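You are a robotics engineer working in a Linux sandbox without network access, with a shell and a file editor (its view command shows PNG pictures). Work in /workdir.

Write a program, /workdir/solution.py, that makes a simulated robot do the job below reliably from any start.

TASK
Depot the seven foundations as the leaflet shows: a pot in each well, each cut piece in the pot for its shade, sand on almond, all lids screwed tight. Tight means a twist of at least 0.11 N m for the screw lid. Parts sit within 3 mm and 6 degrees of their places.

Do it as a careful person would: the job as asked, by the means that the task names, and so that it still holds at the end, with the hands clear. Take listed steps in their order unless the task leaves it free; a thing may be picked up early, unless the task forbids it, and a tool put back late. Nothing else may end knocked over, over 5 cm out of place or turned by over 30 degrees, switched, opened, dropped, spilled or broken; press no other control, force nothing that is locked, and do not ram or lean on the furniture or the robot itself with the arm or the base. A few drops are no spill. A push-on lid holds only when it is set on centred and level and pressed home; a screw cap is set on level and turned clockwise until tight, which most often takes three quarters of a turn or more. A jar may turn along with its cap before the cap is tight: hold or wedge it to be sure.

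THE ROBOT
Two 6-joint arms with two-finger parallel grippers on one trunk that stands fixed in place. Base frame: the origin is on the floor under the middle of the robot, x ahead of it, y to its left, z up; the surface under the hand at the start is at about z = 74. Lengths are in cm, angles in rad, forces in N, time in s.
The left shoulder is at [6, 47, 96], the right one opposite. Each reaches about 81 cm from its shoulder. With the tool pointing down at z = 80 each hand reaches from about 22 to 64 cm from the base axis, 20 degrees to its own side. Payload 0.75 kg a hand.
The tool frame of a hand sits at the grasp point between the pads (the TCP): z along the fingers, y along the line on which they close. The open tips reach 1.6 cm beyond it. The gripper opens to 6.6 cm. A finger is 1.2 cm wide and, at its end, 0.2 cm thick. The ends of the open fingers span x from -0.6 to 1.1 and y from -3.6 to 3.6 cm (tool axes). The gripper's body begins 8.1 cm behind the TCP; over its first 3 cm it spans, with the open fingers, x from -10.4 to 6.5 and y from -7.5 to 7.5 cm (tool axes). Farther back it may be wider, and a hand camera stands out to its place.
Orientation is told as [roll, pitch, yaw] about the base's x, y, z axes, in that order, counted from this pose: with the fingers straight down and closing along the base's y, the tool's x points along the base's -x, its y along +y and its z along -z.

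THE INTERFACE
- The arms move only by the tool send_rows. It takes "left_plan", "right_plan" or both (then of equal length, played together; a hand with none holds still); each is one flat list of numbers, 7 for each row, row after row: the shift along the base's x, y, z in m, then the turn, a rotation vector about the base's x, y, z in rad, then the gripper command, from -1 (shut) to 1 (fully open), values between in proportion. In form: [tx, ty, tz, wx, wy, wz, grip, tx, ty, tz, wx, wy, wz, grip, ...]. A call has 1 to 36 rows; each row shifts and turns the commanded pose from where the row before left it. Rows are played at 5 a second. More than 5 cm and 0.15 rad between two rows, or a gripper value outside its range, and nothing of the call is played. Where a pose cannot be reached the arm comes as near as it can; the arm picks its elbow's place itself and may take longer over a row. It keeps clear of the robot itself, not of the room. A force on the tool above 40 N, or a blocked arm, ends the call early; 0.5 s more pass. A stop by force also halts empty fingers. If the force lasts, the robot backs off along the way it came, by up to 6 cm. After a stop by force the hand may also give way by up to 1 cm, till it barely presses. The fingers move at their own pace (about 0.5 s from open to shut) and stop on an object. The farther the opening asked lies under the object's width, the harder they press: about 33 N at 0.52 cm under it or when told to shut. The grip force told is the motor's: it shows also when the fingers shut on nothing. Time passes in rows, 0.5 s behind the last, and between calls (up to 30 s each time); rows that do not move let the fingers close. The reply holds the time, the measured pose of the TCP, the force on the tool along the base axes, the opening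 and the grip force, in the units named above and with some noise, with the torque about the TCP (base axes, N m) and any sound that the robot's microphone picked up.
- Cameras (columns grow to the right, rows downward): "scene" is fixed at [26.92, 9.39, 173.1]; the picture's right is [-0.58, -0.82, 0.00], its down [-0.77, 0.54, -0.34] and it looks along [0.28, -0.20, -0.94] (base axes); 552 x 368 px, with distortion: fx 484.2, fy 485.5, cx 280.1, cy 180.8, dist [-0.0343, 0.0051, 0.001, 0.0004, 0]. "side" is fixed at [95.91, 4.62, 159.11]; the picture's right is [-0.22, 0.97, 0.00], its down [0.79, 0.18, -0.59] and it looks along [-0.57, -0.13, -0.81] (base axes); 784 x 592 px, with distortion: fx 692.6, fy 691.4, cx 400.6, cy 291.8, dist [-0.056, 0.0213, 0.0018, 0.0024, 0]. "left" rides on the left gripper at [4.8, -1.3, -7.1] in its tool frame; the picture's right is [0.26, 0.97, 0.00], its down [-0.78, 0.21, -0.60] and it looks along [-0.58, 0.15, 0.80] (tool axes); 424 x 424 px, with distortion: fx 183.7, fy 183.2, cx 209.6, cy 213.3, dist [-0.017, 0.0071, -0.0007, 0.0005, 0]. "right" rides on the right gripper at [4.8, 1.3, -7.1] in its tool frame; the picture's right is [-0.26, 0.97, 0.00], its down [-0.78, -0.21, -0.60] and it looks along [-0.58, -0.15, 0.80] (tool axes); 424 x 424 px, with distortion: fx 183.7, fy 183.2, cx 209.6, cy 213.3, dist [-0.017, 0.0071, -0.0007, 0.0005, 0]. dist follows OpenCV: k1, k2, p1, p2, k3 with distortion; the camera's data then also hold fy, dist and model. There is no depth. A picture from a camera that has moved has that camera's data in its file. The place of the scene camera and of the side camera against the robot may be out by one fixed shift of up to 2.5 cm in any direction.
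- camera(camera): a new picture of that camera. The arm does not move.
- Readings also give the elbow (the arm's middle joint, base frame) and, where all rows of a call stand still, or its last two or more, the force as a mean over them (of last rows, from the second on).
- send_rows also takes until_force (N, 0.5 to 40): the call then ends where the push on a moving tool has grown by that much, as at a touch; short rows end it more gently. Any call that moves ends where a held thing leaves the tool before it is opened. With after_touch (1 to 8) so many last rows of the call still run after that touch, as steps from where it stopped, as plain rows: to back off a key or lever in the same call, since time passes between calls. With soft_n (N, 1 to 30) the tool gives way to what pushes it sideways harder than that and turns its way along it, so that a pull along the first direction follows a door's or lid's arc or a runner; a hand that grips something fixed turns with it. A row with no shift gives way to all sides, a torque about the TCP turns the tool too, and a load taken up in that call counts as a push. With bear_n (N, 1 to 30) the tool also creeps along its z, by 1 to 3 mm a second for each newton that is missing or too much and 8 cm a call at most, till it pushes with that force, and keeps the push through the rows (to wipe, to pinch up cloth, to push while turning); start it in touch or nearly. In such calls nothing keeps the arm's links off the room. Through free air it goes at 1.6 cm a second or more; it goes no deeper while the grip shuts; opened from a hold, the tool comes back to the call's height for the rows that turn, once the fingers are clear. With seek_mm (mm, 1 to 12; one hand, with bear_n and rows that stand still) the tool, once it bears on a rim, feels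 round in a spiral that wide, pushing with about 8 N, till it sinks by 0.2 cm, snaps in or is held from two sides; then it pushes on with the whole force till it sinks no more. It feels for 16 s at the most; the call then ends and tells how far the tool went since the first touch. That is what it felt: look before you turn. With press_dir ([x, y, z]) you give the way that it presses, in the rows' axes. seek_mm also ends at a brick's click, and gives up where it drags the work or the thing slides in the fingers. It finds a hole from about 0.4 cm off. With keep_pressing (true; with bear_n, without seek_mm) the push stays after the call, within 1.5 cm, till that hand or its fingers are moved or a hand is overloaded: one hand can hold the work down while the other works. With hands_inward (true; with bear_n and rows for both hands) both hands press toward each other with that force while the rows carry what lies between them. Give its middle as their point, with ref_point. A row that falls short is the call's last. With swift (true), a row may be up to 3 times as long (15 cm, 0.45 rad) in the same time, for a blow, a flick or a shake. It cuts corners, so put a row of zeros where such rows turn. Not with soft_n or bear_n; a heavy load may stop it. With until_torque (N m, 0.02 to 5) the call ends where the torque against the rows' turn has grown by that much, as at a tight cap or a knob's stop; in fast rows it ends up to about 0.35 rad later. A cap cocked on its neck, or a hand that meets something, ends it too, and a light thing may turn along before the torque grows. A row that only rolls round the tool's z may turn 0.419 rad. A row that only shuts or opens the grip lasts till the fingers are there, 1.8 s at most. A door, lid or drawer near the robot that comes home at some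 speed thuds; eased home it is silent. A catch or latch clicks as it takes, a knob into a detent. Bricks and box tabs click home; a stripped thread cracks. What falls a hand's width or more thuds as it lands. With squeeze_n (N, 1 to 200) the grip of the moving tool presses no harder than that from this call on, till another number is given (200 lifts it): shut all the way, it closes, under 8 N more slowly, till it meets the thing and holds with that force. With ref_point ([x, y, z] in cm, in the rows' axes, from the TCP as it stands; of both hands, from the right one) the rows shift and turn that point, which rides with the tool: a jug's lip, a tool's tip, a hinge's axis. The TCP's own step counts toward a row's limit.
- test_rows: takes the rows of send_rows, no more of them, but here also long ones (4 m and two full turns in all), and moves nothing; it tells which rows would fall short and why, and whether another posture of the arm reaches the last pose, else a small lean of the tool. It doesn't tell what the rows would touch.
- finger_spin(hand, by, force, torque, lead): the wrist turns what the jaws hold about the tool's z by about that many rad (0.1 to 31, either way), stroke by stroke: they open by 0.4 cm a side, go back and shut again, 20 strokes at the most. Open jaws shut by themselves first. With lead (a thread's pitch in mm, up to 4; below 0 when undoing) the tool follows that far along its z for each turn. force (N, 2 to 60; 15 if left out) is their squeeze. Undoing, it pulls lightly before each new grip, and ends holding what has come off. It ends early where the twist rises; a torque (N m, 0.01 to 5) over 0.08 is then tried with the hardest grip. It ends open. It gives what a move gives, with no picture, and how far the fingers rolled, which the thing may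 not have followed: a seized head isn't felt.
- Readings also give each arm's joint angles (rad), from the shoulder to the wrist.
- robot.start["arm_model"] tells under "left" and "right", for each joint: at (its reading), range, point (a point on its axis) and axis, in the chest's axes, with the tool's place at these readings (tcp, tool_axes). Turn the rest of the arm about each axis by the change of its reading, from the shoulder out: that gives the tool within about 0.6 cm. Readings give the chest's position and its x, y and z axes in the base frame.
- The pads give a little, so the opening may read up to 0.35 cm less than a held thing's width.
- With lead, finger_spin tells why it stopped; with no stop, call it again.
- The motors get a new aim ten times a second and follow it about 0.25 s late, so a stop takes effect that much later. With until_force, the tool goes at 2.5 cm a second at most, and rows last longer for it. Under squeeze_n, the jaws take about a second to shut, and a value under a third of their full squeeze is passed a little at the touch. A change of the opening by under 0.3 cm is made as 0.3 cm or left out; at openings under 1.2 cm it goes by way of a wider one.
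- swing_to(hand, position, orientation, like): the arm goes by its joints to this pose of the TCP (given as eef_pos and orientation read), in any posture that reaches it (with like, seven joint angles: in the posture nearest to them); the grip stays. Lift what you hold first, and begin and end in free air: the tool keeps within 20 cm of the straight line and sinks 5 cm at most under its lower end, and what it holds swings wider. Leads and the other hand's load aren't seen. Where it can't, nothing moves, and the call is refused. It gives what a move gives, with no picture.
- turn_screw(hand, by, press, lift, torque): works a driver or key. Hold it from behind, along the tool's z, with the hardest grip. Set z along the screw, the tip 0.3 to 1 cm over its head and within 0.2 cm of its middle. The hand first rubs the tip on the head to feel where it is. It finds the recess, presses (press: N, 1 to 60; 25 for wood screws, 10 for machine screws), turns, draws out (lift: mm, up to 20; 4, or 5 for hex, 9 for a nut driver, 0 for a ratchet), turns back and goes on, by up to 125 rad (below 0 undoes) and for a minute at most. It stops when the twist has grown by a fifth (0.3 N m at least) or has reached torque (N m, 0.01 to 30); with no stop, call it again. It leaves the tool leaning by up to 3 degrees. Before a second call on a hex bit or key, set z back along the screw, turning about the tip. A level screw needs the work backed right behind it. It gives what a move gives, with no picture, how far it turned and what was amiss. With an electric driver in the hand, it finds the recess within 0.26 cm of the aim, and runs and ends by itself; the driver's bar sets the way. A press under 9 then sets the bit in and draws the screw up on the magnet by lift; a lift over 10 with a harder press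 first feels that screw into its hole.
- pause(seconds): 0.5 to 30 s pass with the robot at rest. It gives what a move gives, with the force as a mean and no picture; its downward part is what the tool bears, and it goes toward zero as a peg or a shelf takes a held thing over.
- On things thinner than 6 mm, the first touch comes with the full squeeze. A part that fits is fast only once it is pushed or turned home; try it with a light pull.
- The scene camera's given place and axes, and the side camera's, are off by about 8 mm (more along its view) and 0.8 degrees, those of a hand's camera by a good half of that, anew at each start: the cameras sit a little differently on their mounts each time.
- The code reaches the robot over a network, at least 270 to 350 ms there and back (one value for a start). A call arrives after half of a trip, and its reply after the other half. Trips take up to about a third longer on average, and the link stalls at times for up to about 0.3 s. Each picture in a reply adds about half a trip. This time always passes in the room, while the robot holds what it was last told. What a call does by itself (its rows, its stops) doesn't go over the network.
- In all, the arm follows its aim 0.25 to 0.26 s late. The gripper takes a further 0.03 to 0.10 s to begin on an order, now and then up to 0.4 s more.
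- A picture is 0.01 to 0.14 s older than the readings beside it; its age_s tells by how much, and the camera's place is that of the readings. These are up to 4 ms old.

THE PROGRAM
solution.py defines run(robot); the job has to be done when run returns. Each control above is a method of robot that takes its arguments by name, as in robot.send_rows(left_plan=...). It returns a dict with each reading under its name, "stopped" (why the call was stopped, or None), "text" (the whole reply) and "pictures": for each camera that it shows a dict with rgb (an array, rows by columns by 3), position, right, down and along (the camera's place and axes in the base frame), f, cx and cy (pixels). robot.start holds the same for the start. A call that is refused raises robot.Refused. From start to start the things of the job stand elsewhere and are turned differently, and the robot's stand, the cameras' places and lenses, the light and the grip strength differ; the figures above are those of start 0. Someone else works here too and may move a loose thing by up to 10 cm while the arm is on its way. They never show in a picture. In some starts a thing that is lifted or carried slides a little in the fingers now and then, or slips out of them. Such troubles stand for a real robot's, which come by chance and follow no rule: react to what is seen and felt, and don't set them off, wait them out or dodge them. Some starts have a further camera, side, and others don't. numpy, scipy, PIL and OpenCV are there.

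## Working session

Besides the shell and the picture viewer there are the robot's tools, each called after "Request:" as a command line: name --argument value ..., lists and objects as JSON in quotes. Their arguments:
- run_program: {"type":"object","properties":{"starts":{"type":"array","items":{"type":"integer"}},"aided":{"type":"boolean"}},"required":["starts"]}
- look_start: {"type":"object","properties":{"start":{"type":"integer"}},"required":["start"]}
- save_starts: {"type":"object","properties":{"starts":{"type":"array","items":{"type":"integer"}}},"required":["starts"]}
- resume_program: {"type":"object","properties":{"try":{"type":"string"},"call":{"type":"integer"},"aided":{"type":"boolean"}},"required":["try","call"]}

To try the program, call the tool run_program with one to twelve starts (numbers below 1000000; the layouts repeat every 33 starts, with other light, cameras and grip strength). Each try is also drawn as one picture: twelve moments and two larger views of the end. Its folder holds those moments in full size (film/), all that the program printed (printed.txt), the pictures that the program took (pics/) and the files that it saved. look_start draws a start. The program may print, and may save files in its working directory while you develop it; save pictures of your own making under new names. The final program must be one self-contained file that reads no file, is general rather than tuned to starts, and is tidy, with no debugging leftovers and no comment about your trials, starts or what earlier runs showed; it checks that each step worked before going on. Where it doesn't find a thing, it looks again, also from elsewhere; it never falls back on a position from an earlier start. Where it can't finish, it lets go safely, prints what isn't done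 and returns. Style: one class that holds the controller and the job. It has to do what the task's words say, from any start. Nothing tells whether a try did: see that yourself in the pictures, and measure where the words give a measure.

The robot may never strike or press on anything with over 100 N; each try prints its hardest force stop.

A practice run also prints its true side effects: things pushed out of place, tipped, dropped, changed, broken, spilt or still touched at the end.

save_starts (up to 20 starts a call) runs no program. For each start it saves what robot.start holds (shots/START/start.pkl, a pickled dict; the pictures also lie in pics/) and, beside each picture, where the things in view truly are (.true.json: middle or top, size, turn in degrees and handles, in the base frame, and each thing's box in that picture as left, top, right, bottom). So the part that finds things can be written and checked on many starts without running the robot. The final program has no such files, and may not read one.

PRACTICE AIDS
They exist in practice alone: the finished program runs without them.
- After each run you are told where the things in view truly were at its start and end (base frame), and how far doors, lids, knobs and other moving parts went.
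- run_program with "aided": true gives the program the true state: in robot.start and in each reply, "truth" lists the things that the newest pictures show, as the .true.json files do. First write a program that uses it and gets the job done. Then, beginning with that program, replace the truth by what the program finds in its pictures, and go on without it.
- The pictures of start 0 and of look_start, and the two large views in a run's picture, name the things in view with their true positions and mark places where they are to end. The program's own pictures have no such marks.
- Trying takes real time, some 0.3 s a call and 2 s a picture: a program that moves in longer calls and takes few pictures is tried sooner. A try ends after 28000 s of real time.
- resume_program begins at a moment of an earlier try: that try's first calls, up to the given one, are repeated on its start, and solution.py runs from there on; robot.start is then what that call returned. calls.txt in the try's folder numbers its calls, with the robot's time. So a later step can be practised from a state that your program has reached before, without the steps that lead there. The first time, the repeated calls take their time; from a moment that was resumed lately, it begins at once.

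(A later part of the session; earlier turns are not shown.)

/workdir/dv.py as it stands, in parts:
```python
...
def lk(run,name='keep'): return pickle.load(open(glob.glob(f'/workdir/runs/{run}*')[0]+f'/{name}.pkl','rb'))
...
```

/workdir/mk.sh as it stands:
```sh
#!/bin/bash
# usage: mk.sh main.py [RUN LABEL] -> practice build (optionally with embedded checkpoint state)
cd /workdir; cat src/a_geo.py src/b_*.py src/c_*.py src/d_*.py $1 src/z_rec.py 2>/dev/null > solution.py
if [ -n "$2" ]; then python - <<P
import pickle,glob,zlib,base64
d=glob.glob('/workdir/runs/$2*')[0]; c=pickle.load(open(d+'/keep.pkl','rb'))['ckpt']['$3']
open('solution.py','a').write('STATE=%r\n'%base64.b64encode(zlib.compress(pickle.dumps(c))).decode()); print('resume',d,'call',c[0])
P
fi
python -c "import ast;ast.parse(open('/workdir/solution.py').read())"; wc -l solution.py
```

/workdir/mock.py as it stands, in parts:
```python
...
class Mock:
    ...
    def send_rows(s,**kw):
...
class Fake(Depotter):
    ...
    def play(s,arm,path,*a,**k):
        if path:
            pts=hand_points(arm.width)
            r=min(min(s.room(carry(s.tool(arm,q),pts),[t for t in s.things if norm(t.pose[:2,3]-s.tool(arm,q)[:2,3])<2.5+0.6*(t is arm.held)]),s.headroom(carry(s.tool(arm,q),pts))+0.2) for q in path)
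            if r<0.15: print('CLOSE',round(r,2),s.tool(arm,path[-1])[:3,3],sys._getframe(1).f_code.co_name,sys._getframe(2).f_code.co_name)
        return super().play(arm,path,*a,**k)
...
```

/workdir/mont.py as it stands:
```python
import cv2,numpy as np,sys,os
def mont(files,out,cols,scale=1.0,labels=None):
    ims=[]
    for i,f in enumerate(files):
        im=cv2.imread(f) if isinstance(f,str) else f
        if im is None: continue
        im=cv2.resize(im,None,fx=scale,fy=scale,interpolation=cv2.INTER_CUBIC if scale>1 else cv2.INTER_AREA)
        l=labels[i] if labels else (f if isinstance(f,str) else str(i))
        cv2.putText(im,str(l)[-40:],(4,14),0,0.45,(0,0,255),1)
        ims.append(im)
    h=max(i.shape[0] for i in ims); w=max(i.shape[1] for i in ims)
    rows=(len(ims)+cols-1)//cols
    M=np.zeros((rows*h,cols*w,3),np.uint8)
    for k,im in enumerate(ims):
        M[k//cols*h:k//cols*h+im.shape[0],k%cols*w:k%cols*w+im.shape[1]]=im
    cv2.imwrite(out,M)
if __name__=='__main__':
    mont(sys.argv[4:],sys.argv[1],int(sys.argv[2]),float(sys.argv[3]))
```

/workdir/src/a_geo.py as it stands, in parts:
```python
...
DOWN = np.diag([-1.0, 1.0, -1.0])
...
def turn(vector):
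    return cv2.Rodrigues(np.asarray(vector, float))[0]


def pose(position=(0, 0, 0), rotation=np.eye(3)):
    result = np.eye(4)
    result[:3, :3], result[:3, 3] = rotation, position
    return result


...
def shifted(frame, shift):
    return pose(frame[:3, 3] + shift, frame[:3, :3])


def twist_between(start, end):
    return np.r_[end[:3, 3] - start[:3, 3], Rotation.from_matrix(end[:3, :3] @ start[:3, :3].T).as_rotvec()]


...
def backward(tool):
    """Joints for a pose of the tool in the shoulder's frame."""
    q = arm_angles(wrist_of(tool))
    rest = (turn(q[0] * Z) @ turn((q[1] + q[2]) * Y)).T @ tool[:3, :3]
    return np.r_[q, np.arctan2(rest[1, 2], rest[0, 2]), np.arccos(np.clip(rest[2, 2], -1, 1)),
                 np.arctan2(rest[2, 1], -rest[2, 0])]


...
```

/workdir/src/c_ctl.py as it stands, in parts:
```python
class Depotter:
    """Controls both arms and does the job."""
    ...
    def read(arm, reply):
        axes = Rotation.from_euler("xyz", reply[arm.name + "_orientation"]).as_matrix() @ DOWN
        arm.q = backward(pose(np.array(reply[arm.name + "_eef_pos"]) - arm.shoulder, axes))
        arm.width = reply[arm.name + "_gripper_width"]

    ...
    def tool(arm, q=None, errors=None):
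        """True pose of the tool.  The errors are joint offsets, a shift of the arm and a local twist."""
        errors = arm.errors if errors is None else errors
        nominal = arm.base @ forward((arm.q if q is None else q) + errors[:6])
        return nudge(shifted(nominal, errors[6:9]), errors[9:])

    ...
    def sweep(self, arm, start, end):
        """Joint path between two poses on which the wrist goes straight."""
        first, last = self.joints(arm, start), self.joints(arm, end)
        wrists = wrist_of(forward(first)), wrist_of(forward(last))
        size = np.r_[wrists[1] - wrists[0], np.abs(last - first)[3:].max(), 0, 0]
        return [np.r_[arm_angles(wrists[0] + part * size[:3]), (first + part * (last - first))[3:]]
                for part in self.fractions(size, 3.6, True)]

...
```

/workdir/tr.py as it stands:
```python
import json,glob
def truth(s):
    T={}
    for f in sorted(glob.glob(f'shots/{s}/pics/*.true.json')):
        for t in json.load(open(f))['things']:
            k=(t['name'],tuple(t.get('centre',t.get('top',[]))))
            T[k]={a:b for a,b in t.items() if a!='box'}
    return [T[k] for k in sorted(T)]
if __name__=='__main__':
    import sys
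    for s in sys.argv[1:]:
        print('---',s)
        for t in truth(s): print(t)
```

```bash
cd /workdir; cat > t43.py <<'E'
from dv import *
for s in sys.argv[1].split(','):
    L=lk(f'023_start{s}','log')
    p=np.zeros(3); R=np.eye(3); C=[]; M=[]
    for name,kw,r in L:
        P=np.array(kw['right_plan']).reshape(-1,7).round(4)
        for row in P: p=p+row[:3]*100; R=turn(row[3:6])@R
        C.append(pose(p,R@DOWN)); M.append(pose(r['right_eef_pos'],Rotation.from_euler('xyz',r['right_orientation']).as_matrix()@DOWN))
    sh=np.array([6,-47,96.]); Q=np.array([backward(shifted(m,-sh)) for m in M])
    off=np.mean([M[i][:3,3]-C[i][:3,3] for i in range(117,149)],0)+(0.2,0.1,0.7)
    QC=np.array([backward(shifted(c,off-sh)) for c in C]); D=(Q-QC)*1000; D-=D[117:].mean(0); print('##',s,off)
    for g,name in enumerate('fast15+ fast15- fast6+ slow15+ ease30+ fast30+ vslow10+ ditherF ditherS'.split()):
        a=D[5+16*g:21+16*g:2]; b=D[6+16*g:22+16*g:2]; mv=(Q[6+16*g:22+16*g:2]-Q[5+16*g:21+16*g:2])*1000
        ce=np.array([(M[i][:3,3]-C[i][:3,3])*10 for i in range(5+16*g,21+16*g,2)])
        print(f'{name:9}',a.mean(0).round(1),a.std(0).round(1),'then',b.mean(0).round(1),'moved',mv.mean(0).round(1),'cart sd mm',ce.std(0).round(2))
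    if len(sys.argv)>2:
        for i in range(int(sys.argv[2]),int(sys.argv[3])): print(i,(Q[i]*1000).round(1),(QC[i]*1000).round(1),D[i].round(1))
E
python t43.py 34,40; python t43.py 51 53 63
```

```text
## 34 [ 34.96 -22.91 101.53]
fast15+   [ -4.4 -15.5  -4.2   5.4  -1.3  -4.6] [1.3 1.9 3.9 1.9 2.3 2.3] then [-0.6 -1.1  1.8  5.5  5.1  2.6] moved [ 0.2  0.1 -0.4  0.7  2.8  0.2] cart sd mm [0.84 0.78 1.37]
fast15-   [-1.9 16.2  1.3  7.7  8.8 -0.7] [1.7 3.5 5.5 1.2 3.8 3.4] then [-1.2 -1.3  0.8  4.8  1.7  0.7] moved [-0.1 -0.4 -1.6 -0.3 -0.2 -1.4] cart sd mm [0.91 0.74 1.49]
fast6+    [ -3.  -16.   -4.3   3.7  -0.5  -0.5] [0.7 2.  4.4 1.7 2.9 2.7] then [-1.   0.1  0.4  6.5  3.5  2. ] moved [ 0.   0.7 -0.5  1.5  0.5 -0.1] cart sd mm [1.1  0.73 0.92]
slow15+   [ -4.8 -17.   -3.    3.2  -2.7  -2.4] [1.1 0.9 1.9 2.1 1.8 2.8] then [-0.8 -0.3  0.1  5.5  4.   1.9] moved [ 0.3  0.4 -0.7  0.5  0.8  0.2] cart sd mm [0.45 0.57 0.64]
ease30+   [ -4.  -15.6  -4.3   2.8  -1.5  -1.9] [1.3 2.7 3.8 1.4 3.9 2.7] then [-0.8 -0.7  0.9  6.9  2.9  1.6] moved [ 0.2  0.3 -0.7  1.5  0.4  0.1] cart sd mm [0.73 0.47 0.97]
fast30+   [ -1.  -16.5  -8.1   1.8  -0.2  -1.7] [2.4 5.1 8.8 1.1 4.7 4.2] then [-1.7  0.5 -0.4  7.2  2.6  0.6] moved [-0.3  0.6 -1.4  1.8  0.6 -0.5] cart sd mm [1.39 0.87 0.84]
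vslow10+  [ -3.8 -17.3   0.2   2.   -2.9  -1.4] [0.5 2.  3.6 1.8 2.2 2.8] then [-0.4 -8.8  7.2  4.3 -2.   2. ] moved [  0.2   0.5 -15.   -0.2   8.3   0.6] cart sd mm [0.44 0.48 0.58]
ditherF   [0.  0.3 2.2 0.3 0.3 0.1] [1.1 3.5 5.3 1.2 4.2 2.4] then [-0.  -0.7  1.1  0.5  1.3  0. ] moved [-0.  -1.  -1.2  0.2  1.  -0.1] cart sd mm [0.66 0.75 1.19]
ditherS   [ 0.1  0.3 -1.6 -0.6 -1.3  0.1] [1.2 3.3 7.5 1.  4.9 2.2] then [-0.1  0.1 -1.7 -0.2 -0.2 -0.2] moved [-0.2 -0.3 -0.   0.4  1.1 -0.2] cart sd mm [0.88 0.57 1.02]
## 40 [ 32.33 -14.14 102.03]
fast15+   [ -3.4 -15.5  -7.8   3.1  -0.9  -4.2] [1.9 3.5 4.9 1.5 4.4 3.2] then [ 2.4  4.8 -6.5  3.9  2.9  3.4] moved [-0.6 -0.1  7.  -0.3 -7.6 -1.2] cart sd mm [0.63 0.78 0.85]
fast15-   [ 0.6 12.9  6.9  8.   1.9  3. ] [2.3 2.5 5.5 1.7 3.8 2.3] then [ 2.2  4.6 -1.1  3.2 -1.4  2.9] moved [ -1.   -0.9  12.5  -0.7 -11.4  -1.9] cart sd mm [1.17 1.02 0.72]
fast6+    [ -3.9 -18.1  -0.9   2.8  -4.3  -4.4] [1.  1.4 3.3 1.1 1.7 3.6] then [ 2.6  5.8 -4.   3.7  0.2  4.3] moved [ -0.3  -0.1  10.5  -0.  -10.2  -0.5] cart sd mm [0.54 0.6  1.02]
slow15+   [ -4.6 -17.5  -3.6   3.2  -3.1  -3.1] [1.3 1.6 3.2 0.8 3.5 1.9] then [ 2.1  6.6 -5.5  3.8  1.4  1.9] moved [-0.6 -0.1 10.4  0.1 -9.5 -2.6] cart sd mm [0.68 0.73 0.66]
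ease30+   [ -3.6 -17.7  -4.2   2.5  -1.1  -4.4] [1.3 2.8 5.3 1.9 2.8 2. ] then [ 2.7  7.3 -7.5  4.3  5.7  3.4] moved [-0.4  0.8  7.5  0.3 -4.4 -1.5] cart sd mm [0.63 0.89 0.43]
fast30+   [ -2.  -17.8  -5.1   1.4  -2.6  -3.4] [2.1 3.5 7.6 1.6 3.8 3.4] then [  0.    8.9 -11.6   4.7   7.8   2.2] moved [-3.5  1.5  4.7  0.5 -3.1 -3.1] cart sd mm [1.37 0.95 0.82]
vslow10+  [ -3.  -15.3  -3.    1.   -1.4  -2.4] [0.9 1.9 2.2 2.3 3.1 2.5] then [ 2.1  3.  -3.5  3.4  3.2  3. ] moved [-1.2  0.4 -1.1  0.1  1.3 -1.7] cart sd mm [0.4  0.5  0.67]
ditherF   [ 0.5  1.7 -1.2 -0.  -0.5  0.1] [0.3 2.2 3.8 1.  3.7 2.6] then [ 0.3  1.4 -0.8  0.5  0.6  0. ] moved [-0.2 -0.4  0.4  0.5  1.1 -0.1] cart sd mm [0.44 0.31 0.93]
ditherS   [-0.6 -1.6  2.1 -0.2 -1.6 -0.2] [1.4 2.6 2.8 1.3 3.1 1.1] then [-0.3 -1.5 -0.1 -0.3  1.5  0.1] moved [ 0.2  0.1 -2.1 -0.1  3.1  0.2] cart sd mm [0.71 0.52 1.02]
## 51 [ 39.75 -20.17 100.61]
fast15+   [ -4.6 -17.1  -5.8   3.6  -2.6  -6.7] [0.6 2.2 3.7 1.  2.5 2.8] then [-2.2  0.5 -1.9  4.7  5.8 -0.6] moved [-0.2  1.2 -0.1  0.2  3.3  1.1] cart sd mm [0.58 0.19 0.58]
fast15-   [-0.8 13.9  5.9  6.4  5.6 -0.1] [1.7 2.2 3.9 1.5 2.7 2. ] then [-2.  -2.8 -0.7  4.8  2.  -2. ] moved [-0.2 -0.8 -0.5  0.1 -0.1 -0.6] cart sd mm [0.5  0.84 0.76]
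fast6+    [ -6.  -16.7  -4.6   5.2  -2.5  -3.8] [0.8 1.2 2.2 2.  2.2 1.3] then [-1.5 -2.6  1.5  5.2  3.1 -1. ] moved [ 0.   0.3  0.4  0.4  1.7 -0.1] cart sd mm [0.41 0.4  0.42]
slow15+   [ -5.6 -17.2  -5.    3.2  -2.5  -2.1] [0.7 1.8 3.3 0.7 2.6 1.7] then [-1.4 -1.9 -1.4  5.1  6.1 -0.5] moved [-0.   1.1 -2.7  0.6  4.8 -0.1] cart sd mm [0.48 0.31 0.59]
ease30+   [ -5.3 -16.8  -5.4   1.4  -2.3  -2.5] [1.  2.3 4.  1.8 3.1 1.5] then [-1.1 -2.7  1.9  5.   3.8 -0. ] moved [ 0.2  1.1 -1.6  0.9  3.9  0.3] cart sd mm [0.37 0.58 0.34]
fast30+   [ -1.8 -14.8  -9.8   2.9   0.3  -2.6] [1.4 3.8 6.7 1.6 4.3 3. ] then [-1.  -3.   0.8  3.7  4.7  0.8] moved [ 0.1  1.  -4.8 -0.2  7.1  1.2] cart sd mm [0.79 0.68 0.53]
vslow10+  [ -3.1 -15.3  -3.   -1.   -0.6   1.4] [1.2 1.9 2.8 2.4 2.6 1.7] then [-0.6 -9.4  4.8  3.3  1.7  0.4] moved [  0.4   2.7 -20.8   0.2  16.    0.8] cart sd mm [0.4  0.51 0.9 ]
ditherF   [ 0.3  2.4  0.8 -0.3  0.1  0.2] [0.5 1.9 3.2 1.  1.8 1.7] then [ 0.5  1.4  2.4 -0.8 -1.5  0.4] moved [ 0.1 -1.   1.7 -0.5 -1.7  0.2] cart sd mm [0.57 0.22 0.67]
ditherS   [-0.3 -1.8 -1.6  0.2  0.7 -0.1] [0.3 1.5 2.8 1.5 2.3 1. ] then [-0.5 -2.  -1.5  0.8  0.7 -0.5] moved [-0.2 -0.2  0.1  0.6  0.1 -0.3] cart sd mm [0.57 0.5  1.04]
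53 [ 648.   683.9 1087.9   -4.6 1377.   651.9] [ 650.6  684.3 1101.3   -1.7 1364.2  656.2] [ -6.  -17.2  -6.8   4.3  -1.5  -5.3]
54 [ 647.8  684.7 1082.2   -3.4 1383.6  651.5] [ 646.   670.5 1092.8   -2.2 1361.4  651.6] [-1.6 -2.6 -4.1  6.   7.8 -1.1]
55 [ 650.2  684.3 1084.2   -5.6 1377.4  658.3] [ 652.3  682.5 1101.5   -1.3 1362.6  658.4] [ -5.5 -14.9 -10.8   2.9   0.5  -1.1]
56 [ 650.2  684.4 1082.    -4.4 1381.1  658.1] [ 648.   670.6 1089.4   -3.  1361.8  657.8] [-1.2 -2.9 -0.8  5.8  4.9 -0.7]
57 [ 646.3  683.5 1089.6   -4.8 1377.1  659.2] [ 649.1  682.5 1101.2   -1.3 1363.7  659.3] [ -6.2 -15.7  -5.    3.7  -0.9  -1.1]
58 [ 646.4  682.8 1091.7   -4.1 1376.6  659.2] [ 644.1  669.8 1094.8   -2.1 1361.6  658.7] [-1.2 -3.7  3.4  5.2  0.7 -0.5]
59 [ 648.   680.1 1095.8   -6.5 1370.5  656.3] [ 650.7  683.5 1102.5   -3.4 1363.7  659. ] [ -6.2 -20.1  -0.2   4.1  -7.5  -3.7]
60 [ 647.7  680.3 1095.9   -6.2 1373.9  655.9] [ 645.8  666.3 1101.1   -3.8 1354.9  655.7] [-1.5 -2.8  1.3  4.8  4.7 -0.7]
61 [ 646.8  684.3 1092.    -8.2 1377.8  657.4] [ 649.1  684.8 1103.6   -3.2 1364.4  656.6] [ -5.7 -17.2  -5.1   2.2  -1.   -0.2]
62 [ 646.9  686.1 1086.5   -8.5 1384.3  658.5] [ 644.6  670.6 1097.4   -5.6 1362.   656.7] [-1.1 -1.3 -4.3  4.3  8.   0.8]
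```

```bash
cd /workdir && cat > e16.py <<'E'


TAIL = 60
def main(robot, keep):
    d = Depotter(robot); arm = d.right; rng = np.random.default_rng(1)
    goal = pose((48, -15, 85), DOWN)
    d.play(arm, d.sweep(arm, d.tool(arm), goal), hold=3)
    for k in range(4): d.play(arm, [arm.q + (-1) ** k * 0.04 * np.ones(6)], hold=2)
    def raw(rows): arm.reply = robot.send_rows(right_plan=[float(v) for r in rows for v in r]); d.read(arm, arm.reply)
    def series(name, f, n=10):
        P = [d.tool(arm)]; Q = [arm.q]
        for _ in range(n): f(); P.append(d.tool(arm)); Q.append(arm.q)
        S = np.array([twist_between(a, b) for a, b in zip(P, P[1:])]) * np.r_[[10] * 3, [1000] * 3]
        print(f'{name:12} rms step', np.sqrt((S ** 2).mean(0)).round(2), 'joints', np.sqrt((np.diff(Q, axis=0) ** 2).mean(0)).round(4) * 1000, 'total', (twist_between(P[0], P[-1])[:3] * 10).round(1), 'lateral', norm(S[:, :2], axis=1).round(1))
    def pause(t): d.read(arm, robot.pause(seconds=t))
    zero = [0] * 6 + [1]
    for state in ('edge', 'centre'):
        for name, f in (('pause.5', lambda: pause(0.5)), ('pause3', lambda: pause(3)), ('zero1', lambda: raw([zero])), ('zero8', lambda: raw([zero] * 8)), ('grip', lambda: raw([[0] * 6 + [rng.choice([0.2, 0.5, 0.8])]])),
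                        ('other', lambda: d.read(arm, robot.send_rows(left_plan=zero)))):
            d.play(arm, [arm.q - 0.02, arm.q], hold=2)
            if state == 'centre': d.play(arm, [arm.q], hold=1, free=False)
            series(state + ' ' + name, f, 8)
E
./mk.sh e16.py
```

```text
1403 solution.py
```

Request:
run_program --starts '[34]'

```text
start 34: the program ran to its end; ended at 213 s after 119 calls; force stops 0; side effects: none; picture: runs/024_start34/film.png
truly, at the start (base frame, cm): square pot middle [38.2, 28.5, 75.2], turned 169.0 degrees; square pot middle [55.5, 17.5, 76.0], turned -122.0 degrees; square pot middle [64.1, 27.9, 75.2], turned -36.0 degrees; square pot middle [36.1, -6.5, 76.0], turned -145.0 degrees; square pot middle [33.3, 6.4, 76.0], turned 92.0 degrees; square pot middle [31.2, -26.2, 75.6], turned 103.0 degrees; cut cocoa piece middle [57.6, 9.5, 81.6], turned -90.0 degrees; cut chestnut piece middle [57.6, 4.5, 81.5], turned -90.0 degrees; cut amber piece middle [57.6, -0.5, 81.5], turned -90.0 degrees; cut toffee piece middle [57.6, -5.5, 81.5], turned -90.0 degrees; cut honey piece middle [57.6, -10.5, 81.5], turned -90.0 degrees; cut almond piece middle [57.6, -15.5, 81.5], turned -90.0 degrees; cut sand piece middle [57.6, -20.5, 81.5], turned -90.0 degrees; screw lid middle [60.1, -33.1, 75.1], turned 7.0 degrees; screw lid middle [49.1, -28.1, 75.3], turned 61.0 degrees; screw lid middle [43.2, -29.8, 75.3], turned -90.0 degrees
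truly, at the end (base frame, cm): square pot middle [38.2, 28.5, 75.2], turned 169.0 degrees; square pot middle [55.5, 17.5, 76.0], turned -122.0 degrees; square pot middle [64.1, 27.9, 75.2], turned -36.0 degrees; square pot middle [36.1, -6.5, 76.0], turned -145.0 degrees; square pot middle [33.3, 6.4, 76.0], turned 92.0 degrees; square pot middle [31.2, -26.2, 75.6], turned 103.0 degrees; cut cocoa piece middle [57.6, 9.5, 81.6], turned -90.0 degrees; cut chestnut piece middle [57.6, 4.5, 81.5], turned -90.0 degrees; cut amber piece middle [57.6, -0.5, 81.5], turned -90.0 degrees; cut toffee piece middle [57.6, -5.5, 81.5], turned -90.0 degrees; cut honey piece middle [57.6, -10.5, 81.5], turned -90.0 degrees; cut almond piece middle [57.6, -15.5, 81.5], turned -90.0 degrees; cut sand piece middle [57.6, -20.5, 81.5], turned -90.0 degrees; screw lid middle [60.1, -33.1, 75.1], turned 7.0 degrees; screw lid middle [49.1, -28.1, 75.3], turned 61.0 degrees; screw lid middle [43.2, -29.8, 75.3], turned -90.0 degrees
edge pause.5 rms step [0.07 0.11 0.11 1.   0.   0.03] joints [0.3 0.6 1.2 0.8 1.1 0.6] total [0.4 0.7 0.2] lateral [0.1 0.1 0.1 0.1 0.1 0.1 0.  0.2]
edge pause3  rms step [0.32 0.25 0.46 1.17 1.46 0.03] joints [0.3 1.  2.3 0.8 1.9 0.5] total [-2.1 -1.1 -3.2] lateral [0.6 0.8 0.3 0.2 0.1 0.2 0.1 0.1]
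edge zero1   rms step [0.2  0.18 0.28 1.06 1.46 0.61] joints [0.5 1.  1.8 1.1 1.9 0.8] total [-1.4 -0.9 -2. ] lateral [0.4 0.1 0.2 0.2 0.5 0.1 0.2 0.1]
edge zero8   rms step [0.35 0.11 0.37 1.06 1.12 0.49] joints [0.5 1.  2.  1.2 1.2 1.2] total [-1.6 -0.4 -2.7] lateral [0.8 0.3 0.  0.1 0.5 0.2 0.1 0.3]
edge grip    rms step [0.63 0.43 0.61 2.45 3.57 2.74] joints [0.1 1.4 1.  0.4 3.2 2.6] total [-2.1 -1.4 -2. ] lateral [2.1 0.  0.5 0.  0.1 0.  0.  0. ]
edge other   rms step [0.15 0.1  0.28 0.99 1.23 0.04] joints [0.4 1.  1.6 0.9 1.7 0.6] total [-1.1 -0.6 -2.2] lateral [0.2 0.  0.2 0.1 0.2 0.2 0.1 0.2]
centre pause.5 rms step [0.11 0.11 0.19 0.79 0.79 0.04] joints [0.3 0.4 0.8 0.8 0.9 0.5] total [0.8 0.8 1.4] lateral [0.1 0.3 0.1 0.1 0.1 0.1 0.1 0.1]
centre pause3 rms step [0.22 0.2  0.38 1.1  1.29 0.71] joints [0.3 0.9 1.4 0.9 1.3 0.6] total [1.4 1.3 2.7] lateral [0.5 0.4 0.5 0.1 0.1 0.1 0.1 0.1]
centre zero1 rms step [0.07 0.12 0.18 0.71 0.71 0.03] joints [0.3 0.5 1.  0.7 1.  0.5] total [0.4 0.4 1.3] lateral [0.1 0.1 0.2 0.1 0.1 0.1 0.2 0.1]
centre zero8 rms step [0.06 0.11 0.21 0.71 1.12 1.06] joints [0.3 0.8 1.3 0.9 1.5 1.2] total [0.1 0.4 1.4] lateral [0.1 0.  0.  0.  0.2 0.2 0.1 0. ]
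centre grip  rms step [0.61 0.4  0.13 2.9  3.87 0.92] joints [0.4 0.5 1.2 3.  4.4 2.2] total [1.  0.3 0.2] lateral [0.8 0.1 0.4 0.6 0.7 0.9 0.9 1. ]
centre other rms step [0.08 0.04 0.15 0.   0.   0.  ] joints [0.1 0.3 0.4 0.  0.4 0.1] total [0.3 0.1 0.7] lateral [0.1 0.  0.1 0.  0.1 0.1 0.  0.1]
```

```bash
cd /workdir && cat > t45.py <<'E'
from dv import *
L=lk('024_start34','log'); sh=np.array([6,-47,96.]); last=None
for i,(name,kw,r) in enumerate(L):
    T=pose(r['right_eef_pos'],Rotation.from_euler('xyz',r['right_orientation']).as_matrix()@DOWN); q=backward(shifted(T,-sh))
    P=np.array(kw.get('right_plan',[0]*7)).reshape(-1,7)
    if last is not None and (41<=i<=50 or 99<=i<=110): print(i,name,len(P),P[-1,6],r['time_s'],r['right_gripper_width'],((q-last[0])*1000).round(1),(twist_between(last[1],T)*np.r_[[10]*3,[1000]*3]).round(1),r['right_ft_force'],r['right_moment'])
    last=q,T
E
python t45.py
```

```text
41 send_rows 4 1.0 87.9 6.6 [-2.4 -3.  -3.7  1.1  3.3 -3.7] [ 1.3 -0.3  2.6  3.  -2.   0.9] [0.9, 0.8, 2.5] [0.0, -0.08, 0.01]
42 send_rows 1 0.5 89.2 5.0 [-0.2  3.7 -0.6  0.9  9.   7.3] [-1.7 -1.2 -1.7 -6.9 10.  -7.8] [-2.8, -2.8, 1.5] [0.1, -0.14, 0.01]
43 send_rows 1 0.5 90.2 5.0 [ 0.   0.1  0.1  0.  -0.2 -0. ] [ 0.   0.  -0.1  0.   0.   0. ] [-3.6, -3.2, 1.1] [0.05, -0.12, -0.03]
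44 send_rows 1 0.8 91.9 5.9 [ 0.  -1.   2.7  0.7 -0.9 -0.2] [-0.5 -0.2 -0.2  0.   1.   0. ] [-3.1, -2.7, -0.6] [0.05, -0.16, 0.0]
45 send_rows 1 0.8 92.9 5.9 [0. 0. 0. 0. 0. 0.] [0. 0. 0. 0. 0. 0.] [-3.3, -2.0, -0.3] [0.05, -0.2, 0.05]
46 send_rows 1 0.2 94.2 4.0 [-0.1  0.2 -0.6 -0.   0.5 -0.1] [0.1 0.  0.1 0.  0.  0. ] [0.9, 1.4, 0.8] [-0.16, 0.1, -0.01]
47 send_rows 1 0.2 95.2 4.0 [ 0.   0.1  0.1  0.  -0.2 -0. ] [ 0.   0.  -0.1  0.   0.   0. ] [1.4, 2.2, 0.2] [-0.14, 0.13, -0.01]
48 send_rows 1 0.8 96.5 5.9 [0. 0. 0. 0. 0. 0.] [0. 0. 0. 0. 0. 0.] [1.3, 0.7, -0.3] [-0.16, 0.1, -0.02]
49 send_rows 1 0.8 97.6 5.9 [0. 0. 0. 0. 0. 0.] [0. 0. 0. 0. 0. 0.] [1.4, 0.9, -0.3] [-0.14, 0.12, 0.01]
50 send_rows 4 1.0 99.3 6.6 [-2.7  4.4 -9.4  1.8  3.7  2.8] [ 1.9  0.1  0.3  2.  -0.  -6.1] [0.5, -0.2, 2.2] [0.05, -0.14, 0.04]
99 send_rows 4 1.0 190.1 6.6 [ 1.5 -6.4  8.8 -0.9 -0.4  1.7] [-1.8 -0.6  0.9 -2.   1.   0.1] [0.8, 0.0, 1.1] [0.06, -0.13, 0.02]
100 send_rows 2 1.0 191.4 6.6 [ 0.5 -1.3  2.9 -0.9  0.4  2.7] [-0.7 -0.4 -0.1 -2.   1.  -1.9] [-0.1, -0.3, -2.2] [0.13, -0.19, -0.01]
101 send_rows 1 0.2 192.6 4.0 [-0.3 -0.5  0.8  1.3 -5.1 -0.6] [ 0.6  0.6  0.   3.9 -3.1 -0.2] [6.9, 6.4, -0.6] [-0.06, 0.18, 0.0]
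102 send_rows 1 0.2 193.7 4.0 [ 0.1 -0.3  0.6  0.  -0.3  0.1] [-0.1  0.   0.   0.   0.   0. ] [6.4, 5.2, -0.3] [-0.12, 0.14, -0.02]
103 send_rows 1 0.8 195.3 5.9 [-0.1  0.7 -1.6  1.9  3.2 -0.7] [-0.4  0.1  0.1  0.1  3.   0. ] [-4.8, -3.4, -1.4] [0.06, -0.17, 0.04]
104 send_rows 1 0.5 196.7 5.0 [-0.  -0.6  0.9 -0.3 -4.   0.1] [ 0.5  0.3  0.   1.9 -3.  -0.1] [4.3, 3.2, 0.9] [-0.13, 0.1, 0.03]
105 send_rows 1 0.2 197.9 4.0 [ 0.1  0.4 -1.7 -1.9  5.3  2.7] [-0.3 -0.6  0.3 -4.   2.1 -1.8] [-0.1, 0.8, -0.2] [-0.12, 0.11, -0.01]
106 send_rows 1 0.8 199.2 5.9 [-0.3 -0.8  2.   0.7 -6.8 -0.5] [ 0.7  0.5 -0.2  3.9 -4.1 -0.2] [4.5, 4.2, 1.1] [-0.11, 0.1, -0.01]
107 send_rows 1 0.2 200.4 4.0 [-0.7  0.4 -0.6  3.9  4.9 -1.9] [-0.9 -0.2  0.   0.1  6.   0. ] [-4.7, -3.0, -0.1] [0.08, -0.14, 0.0]
108 send_rows 1 0.5 201.7 5.0 [ 0.9  0.1 -0.3 -7.1 -2.1  5.1] [ 0.9 -0.4  0.  -4.1 -5.9 -1.8] [3.5, 1.8, 0.2] [-0.06, 0.16, -0.02]
109 send_rows 4 1.0 203.4 6.6 [ 1.2 -5.2  8.5 -2.4 -7.8  1. ] [-0.4 -0.1  0.3  0.9 -5.   1. ] [0.5, 1.1, 2.8] [0.06, -0.18, 0.05]
110 send_rows 2 1.0 204.6 6.6 [ 0.1 -0.1  0.9  2.2  0.1  0.4] [-0.5  0.2 -0.2  1.   2.  -1. ] [0.3, -0.1, 0.2] [-0.04, 0.06, -0.02]
```

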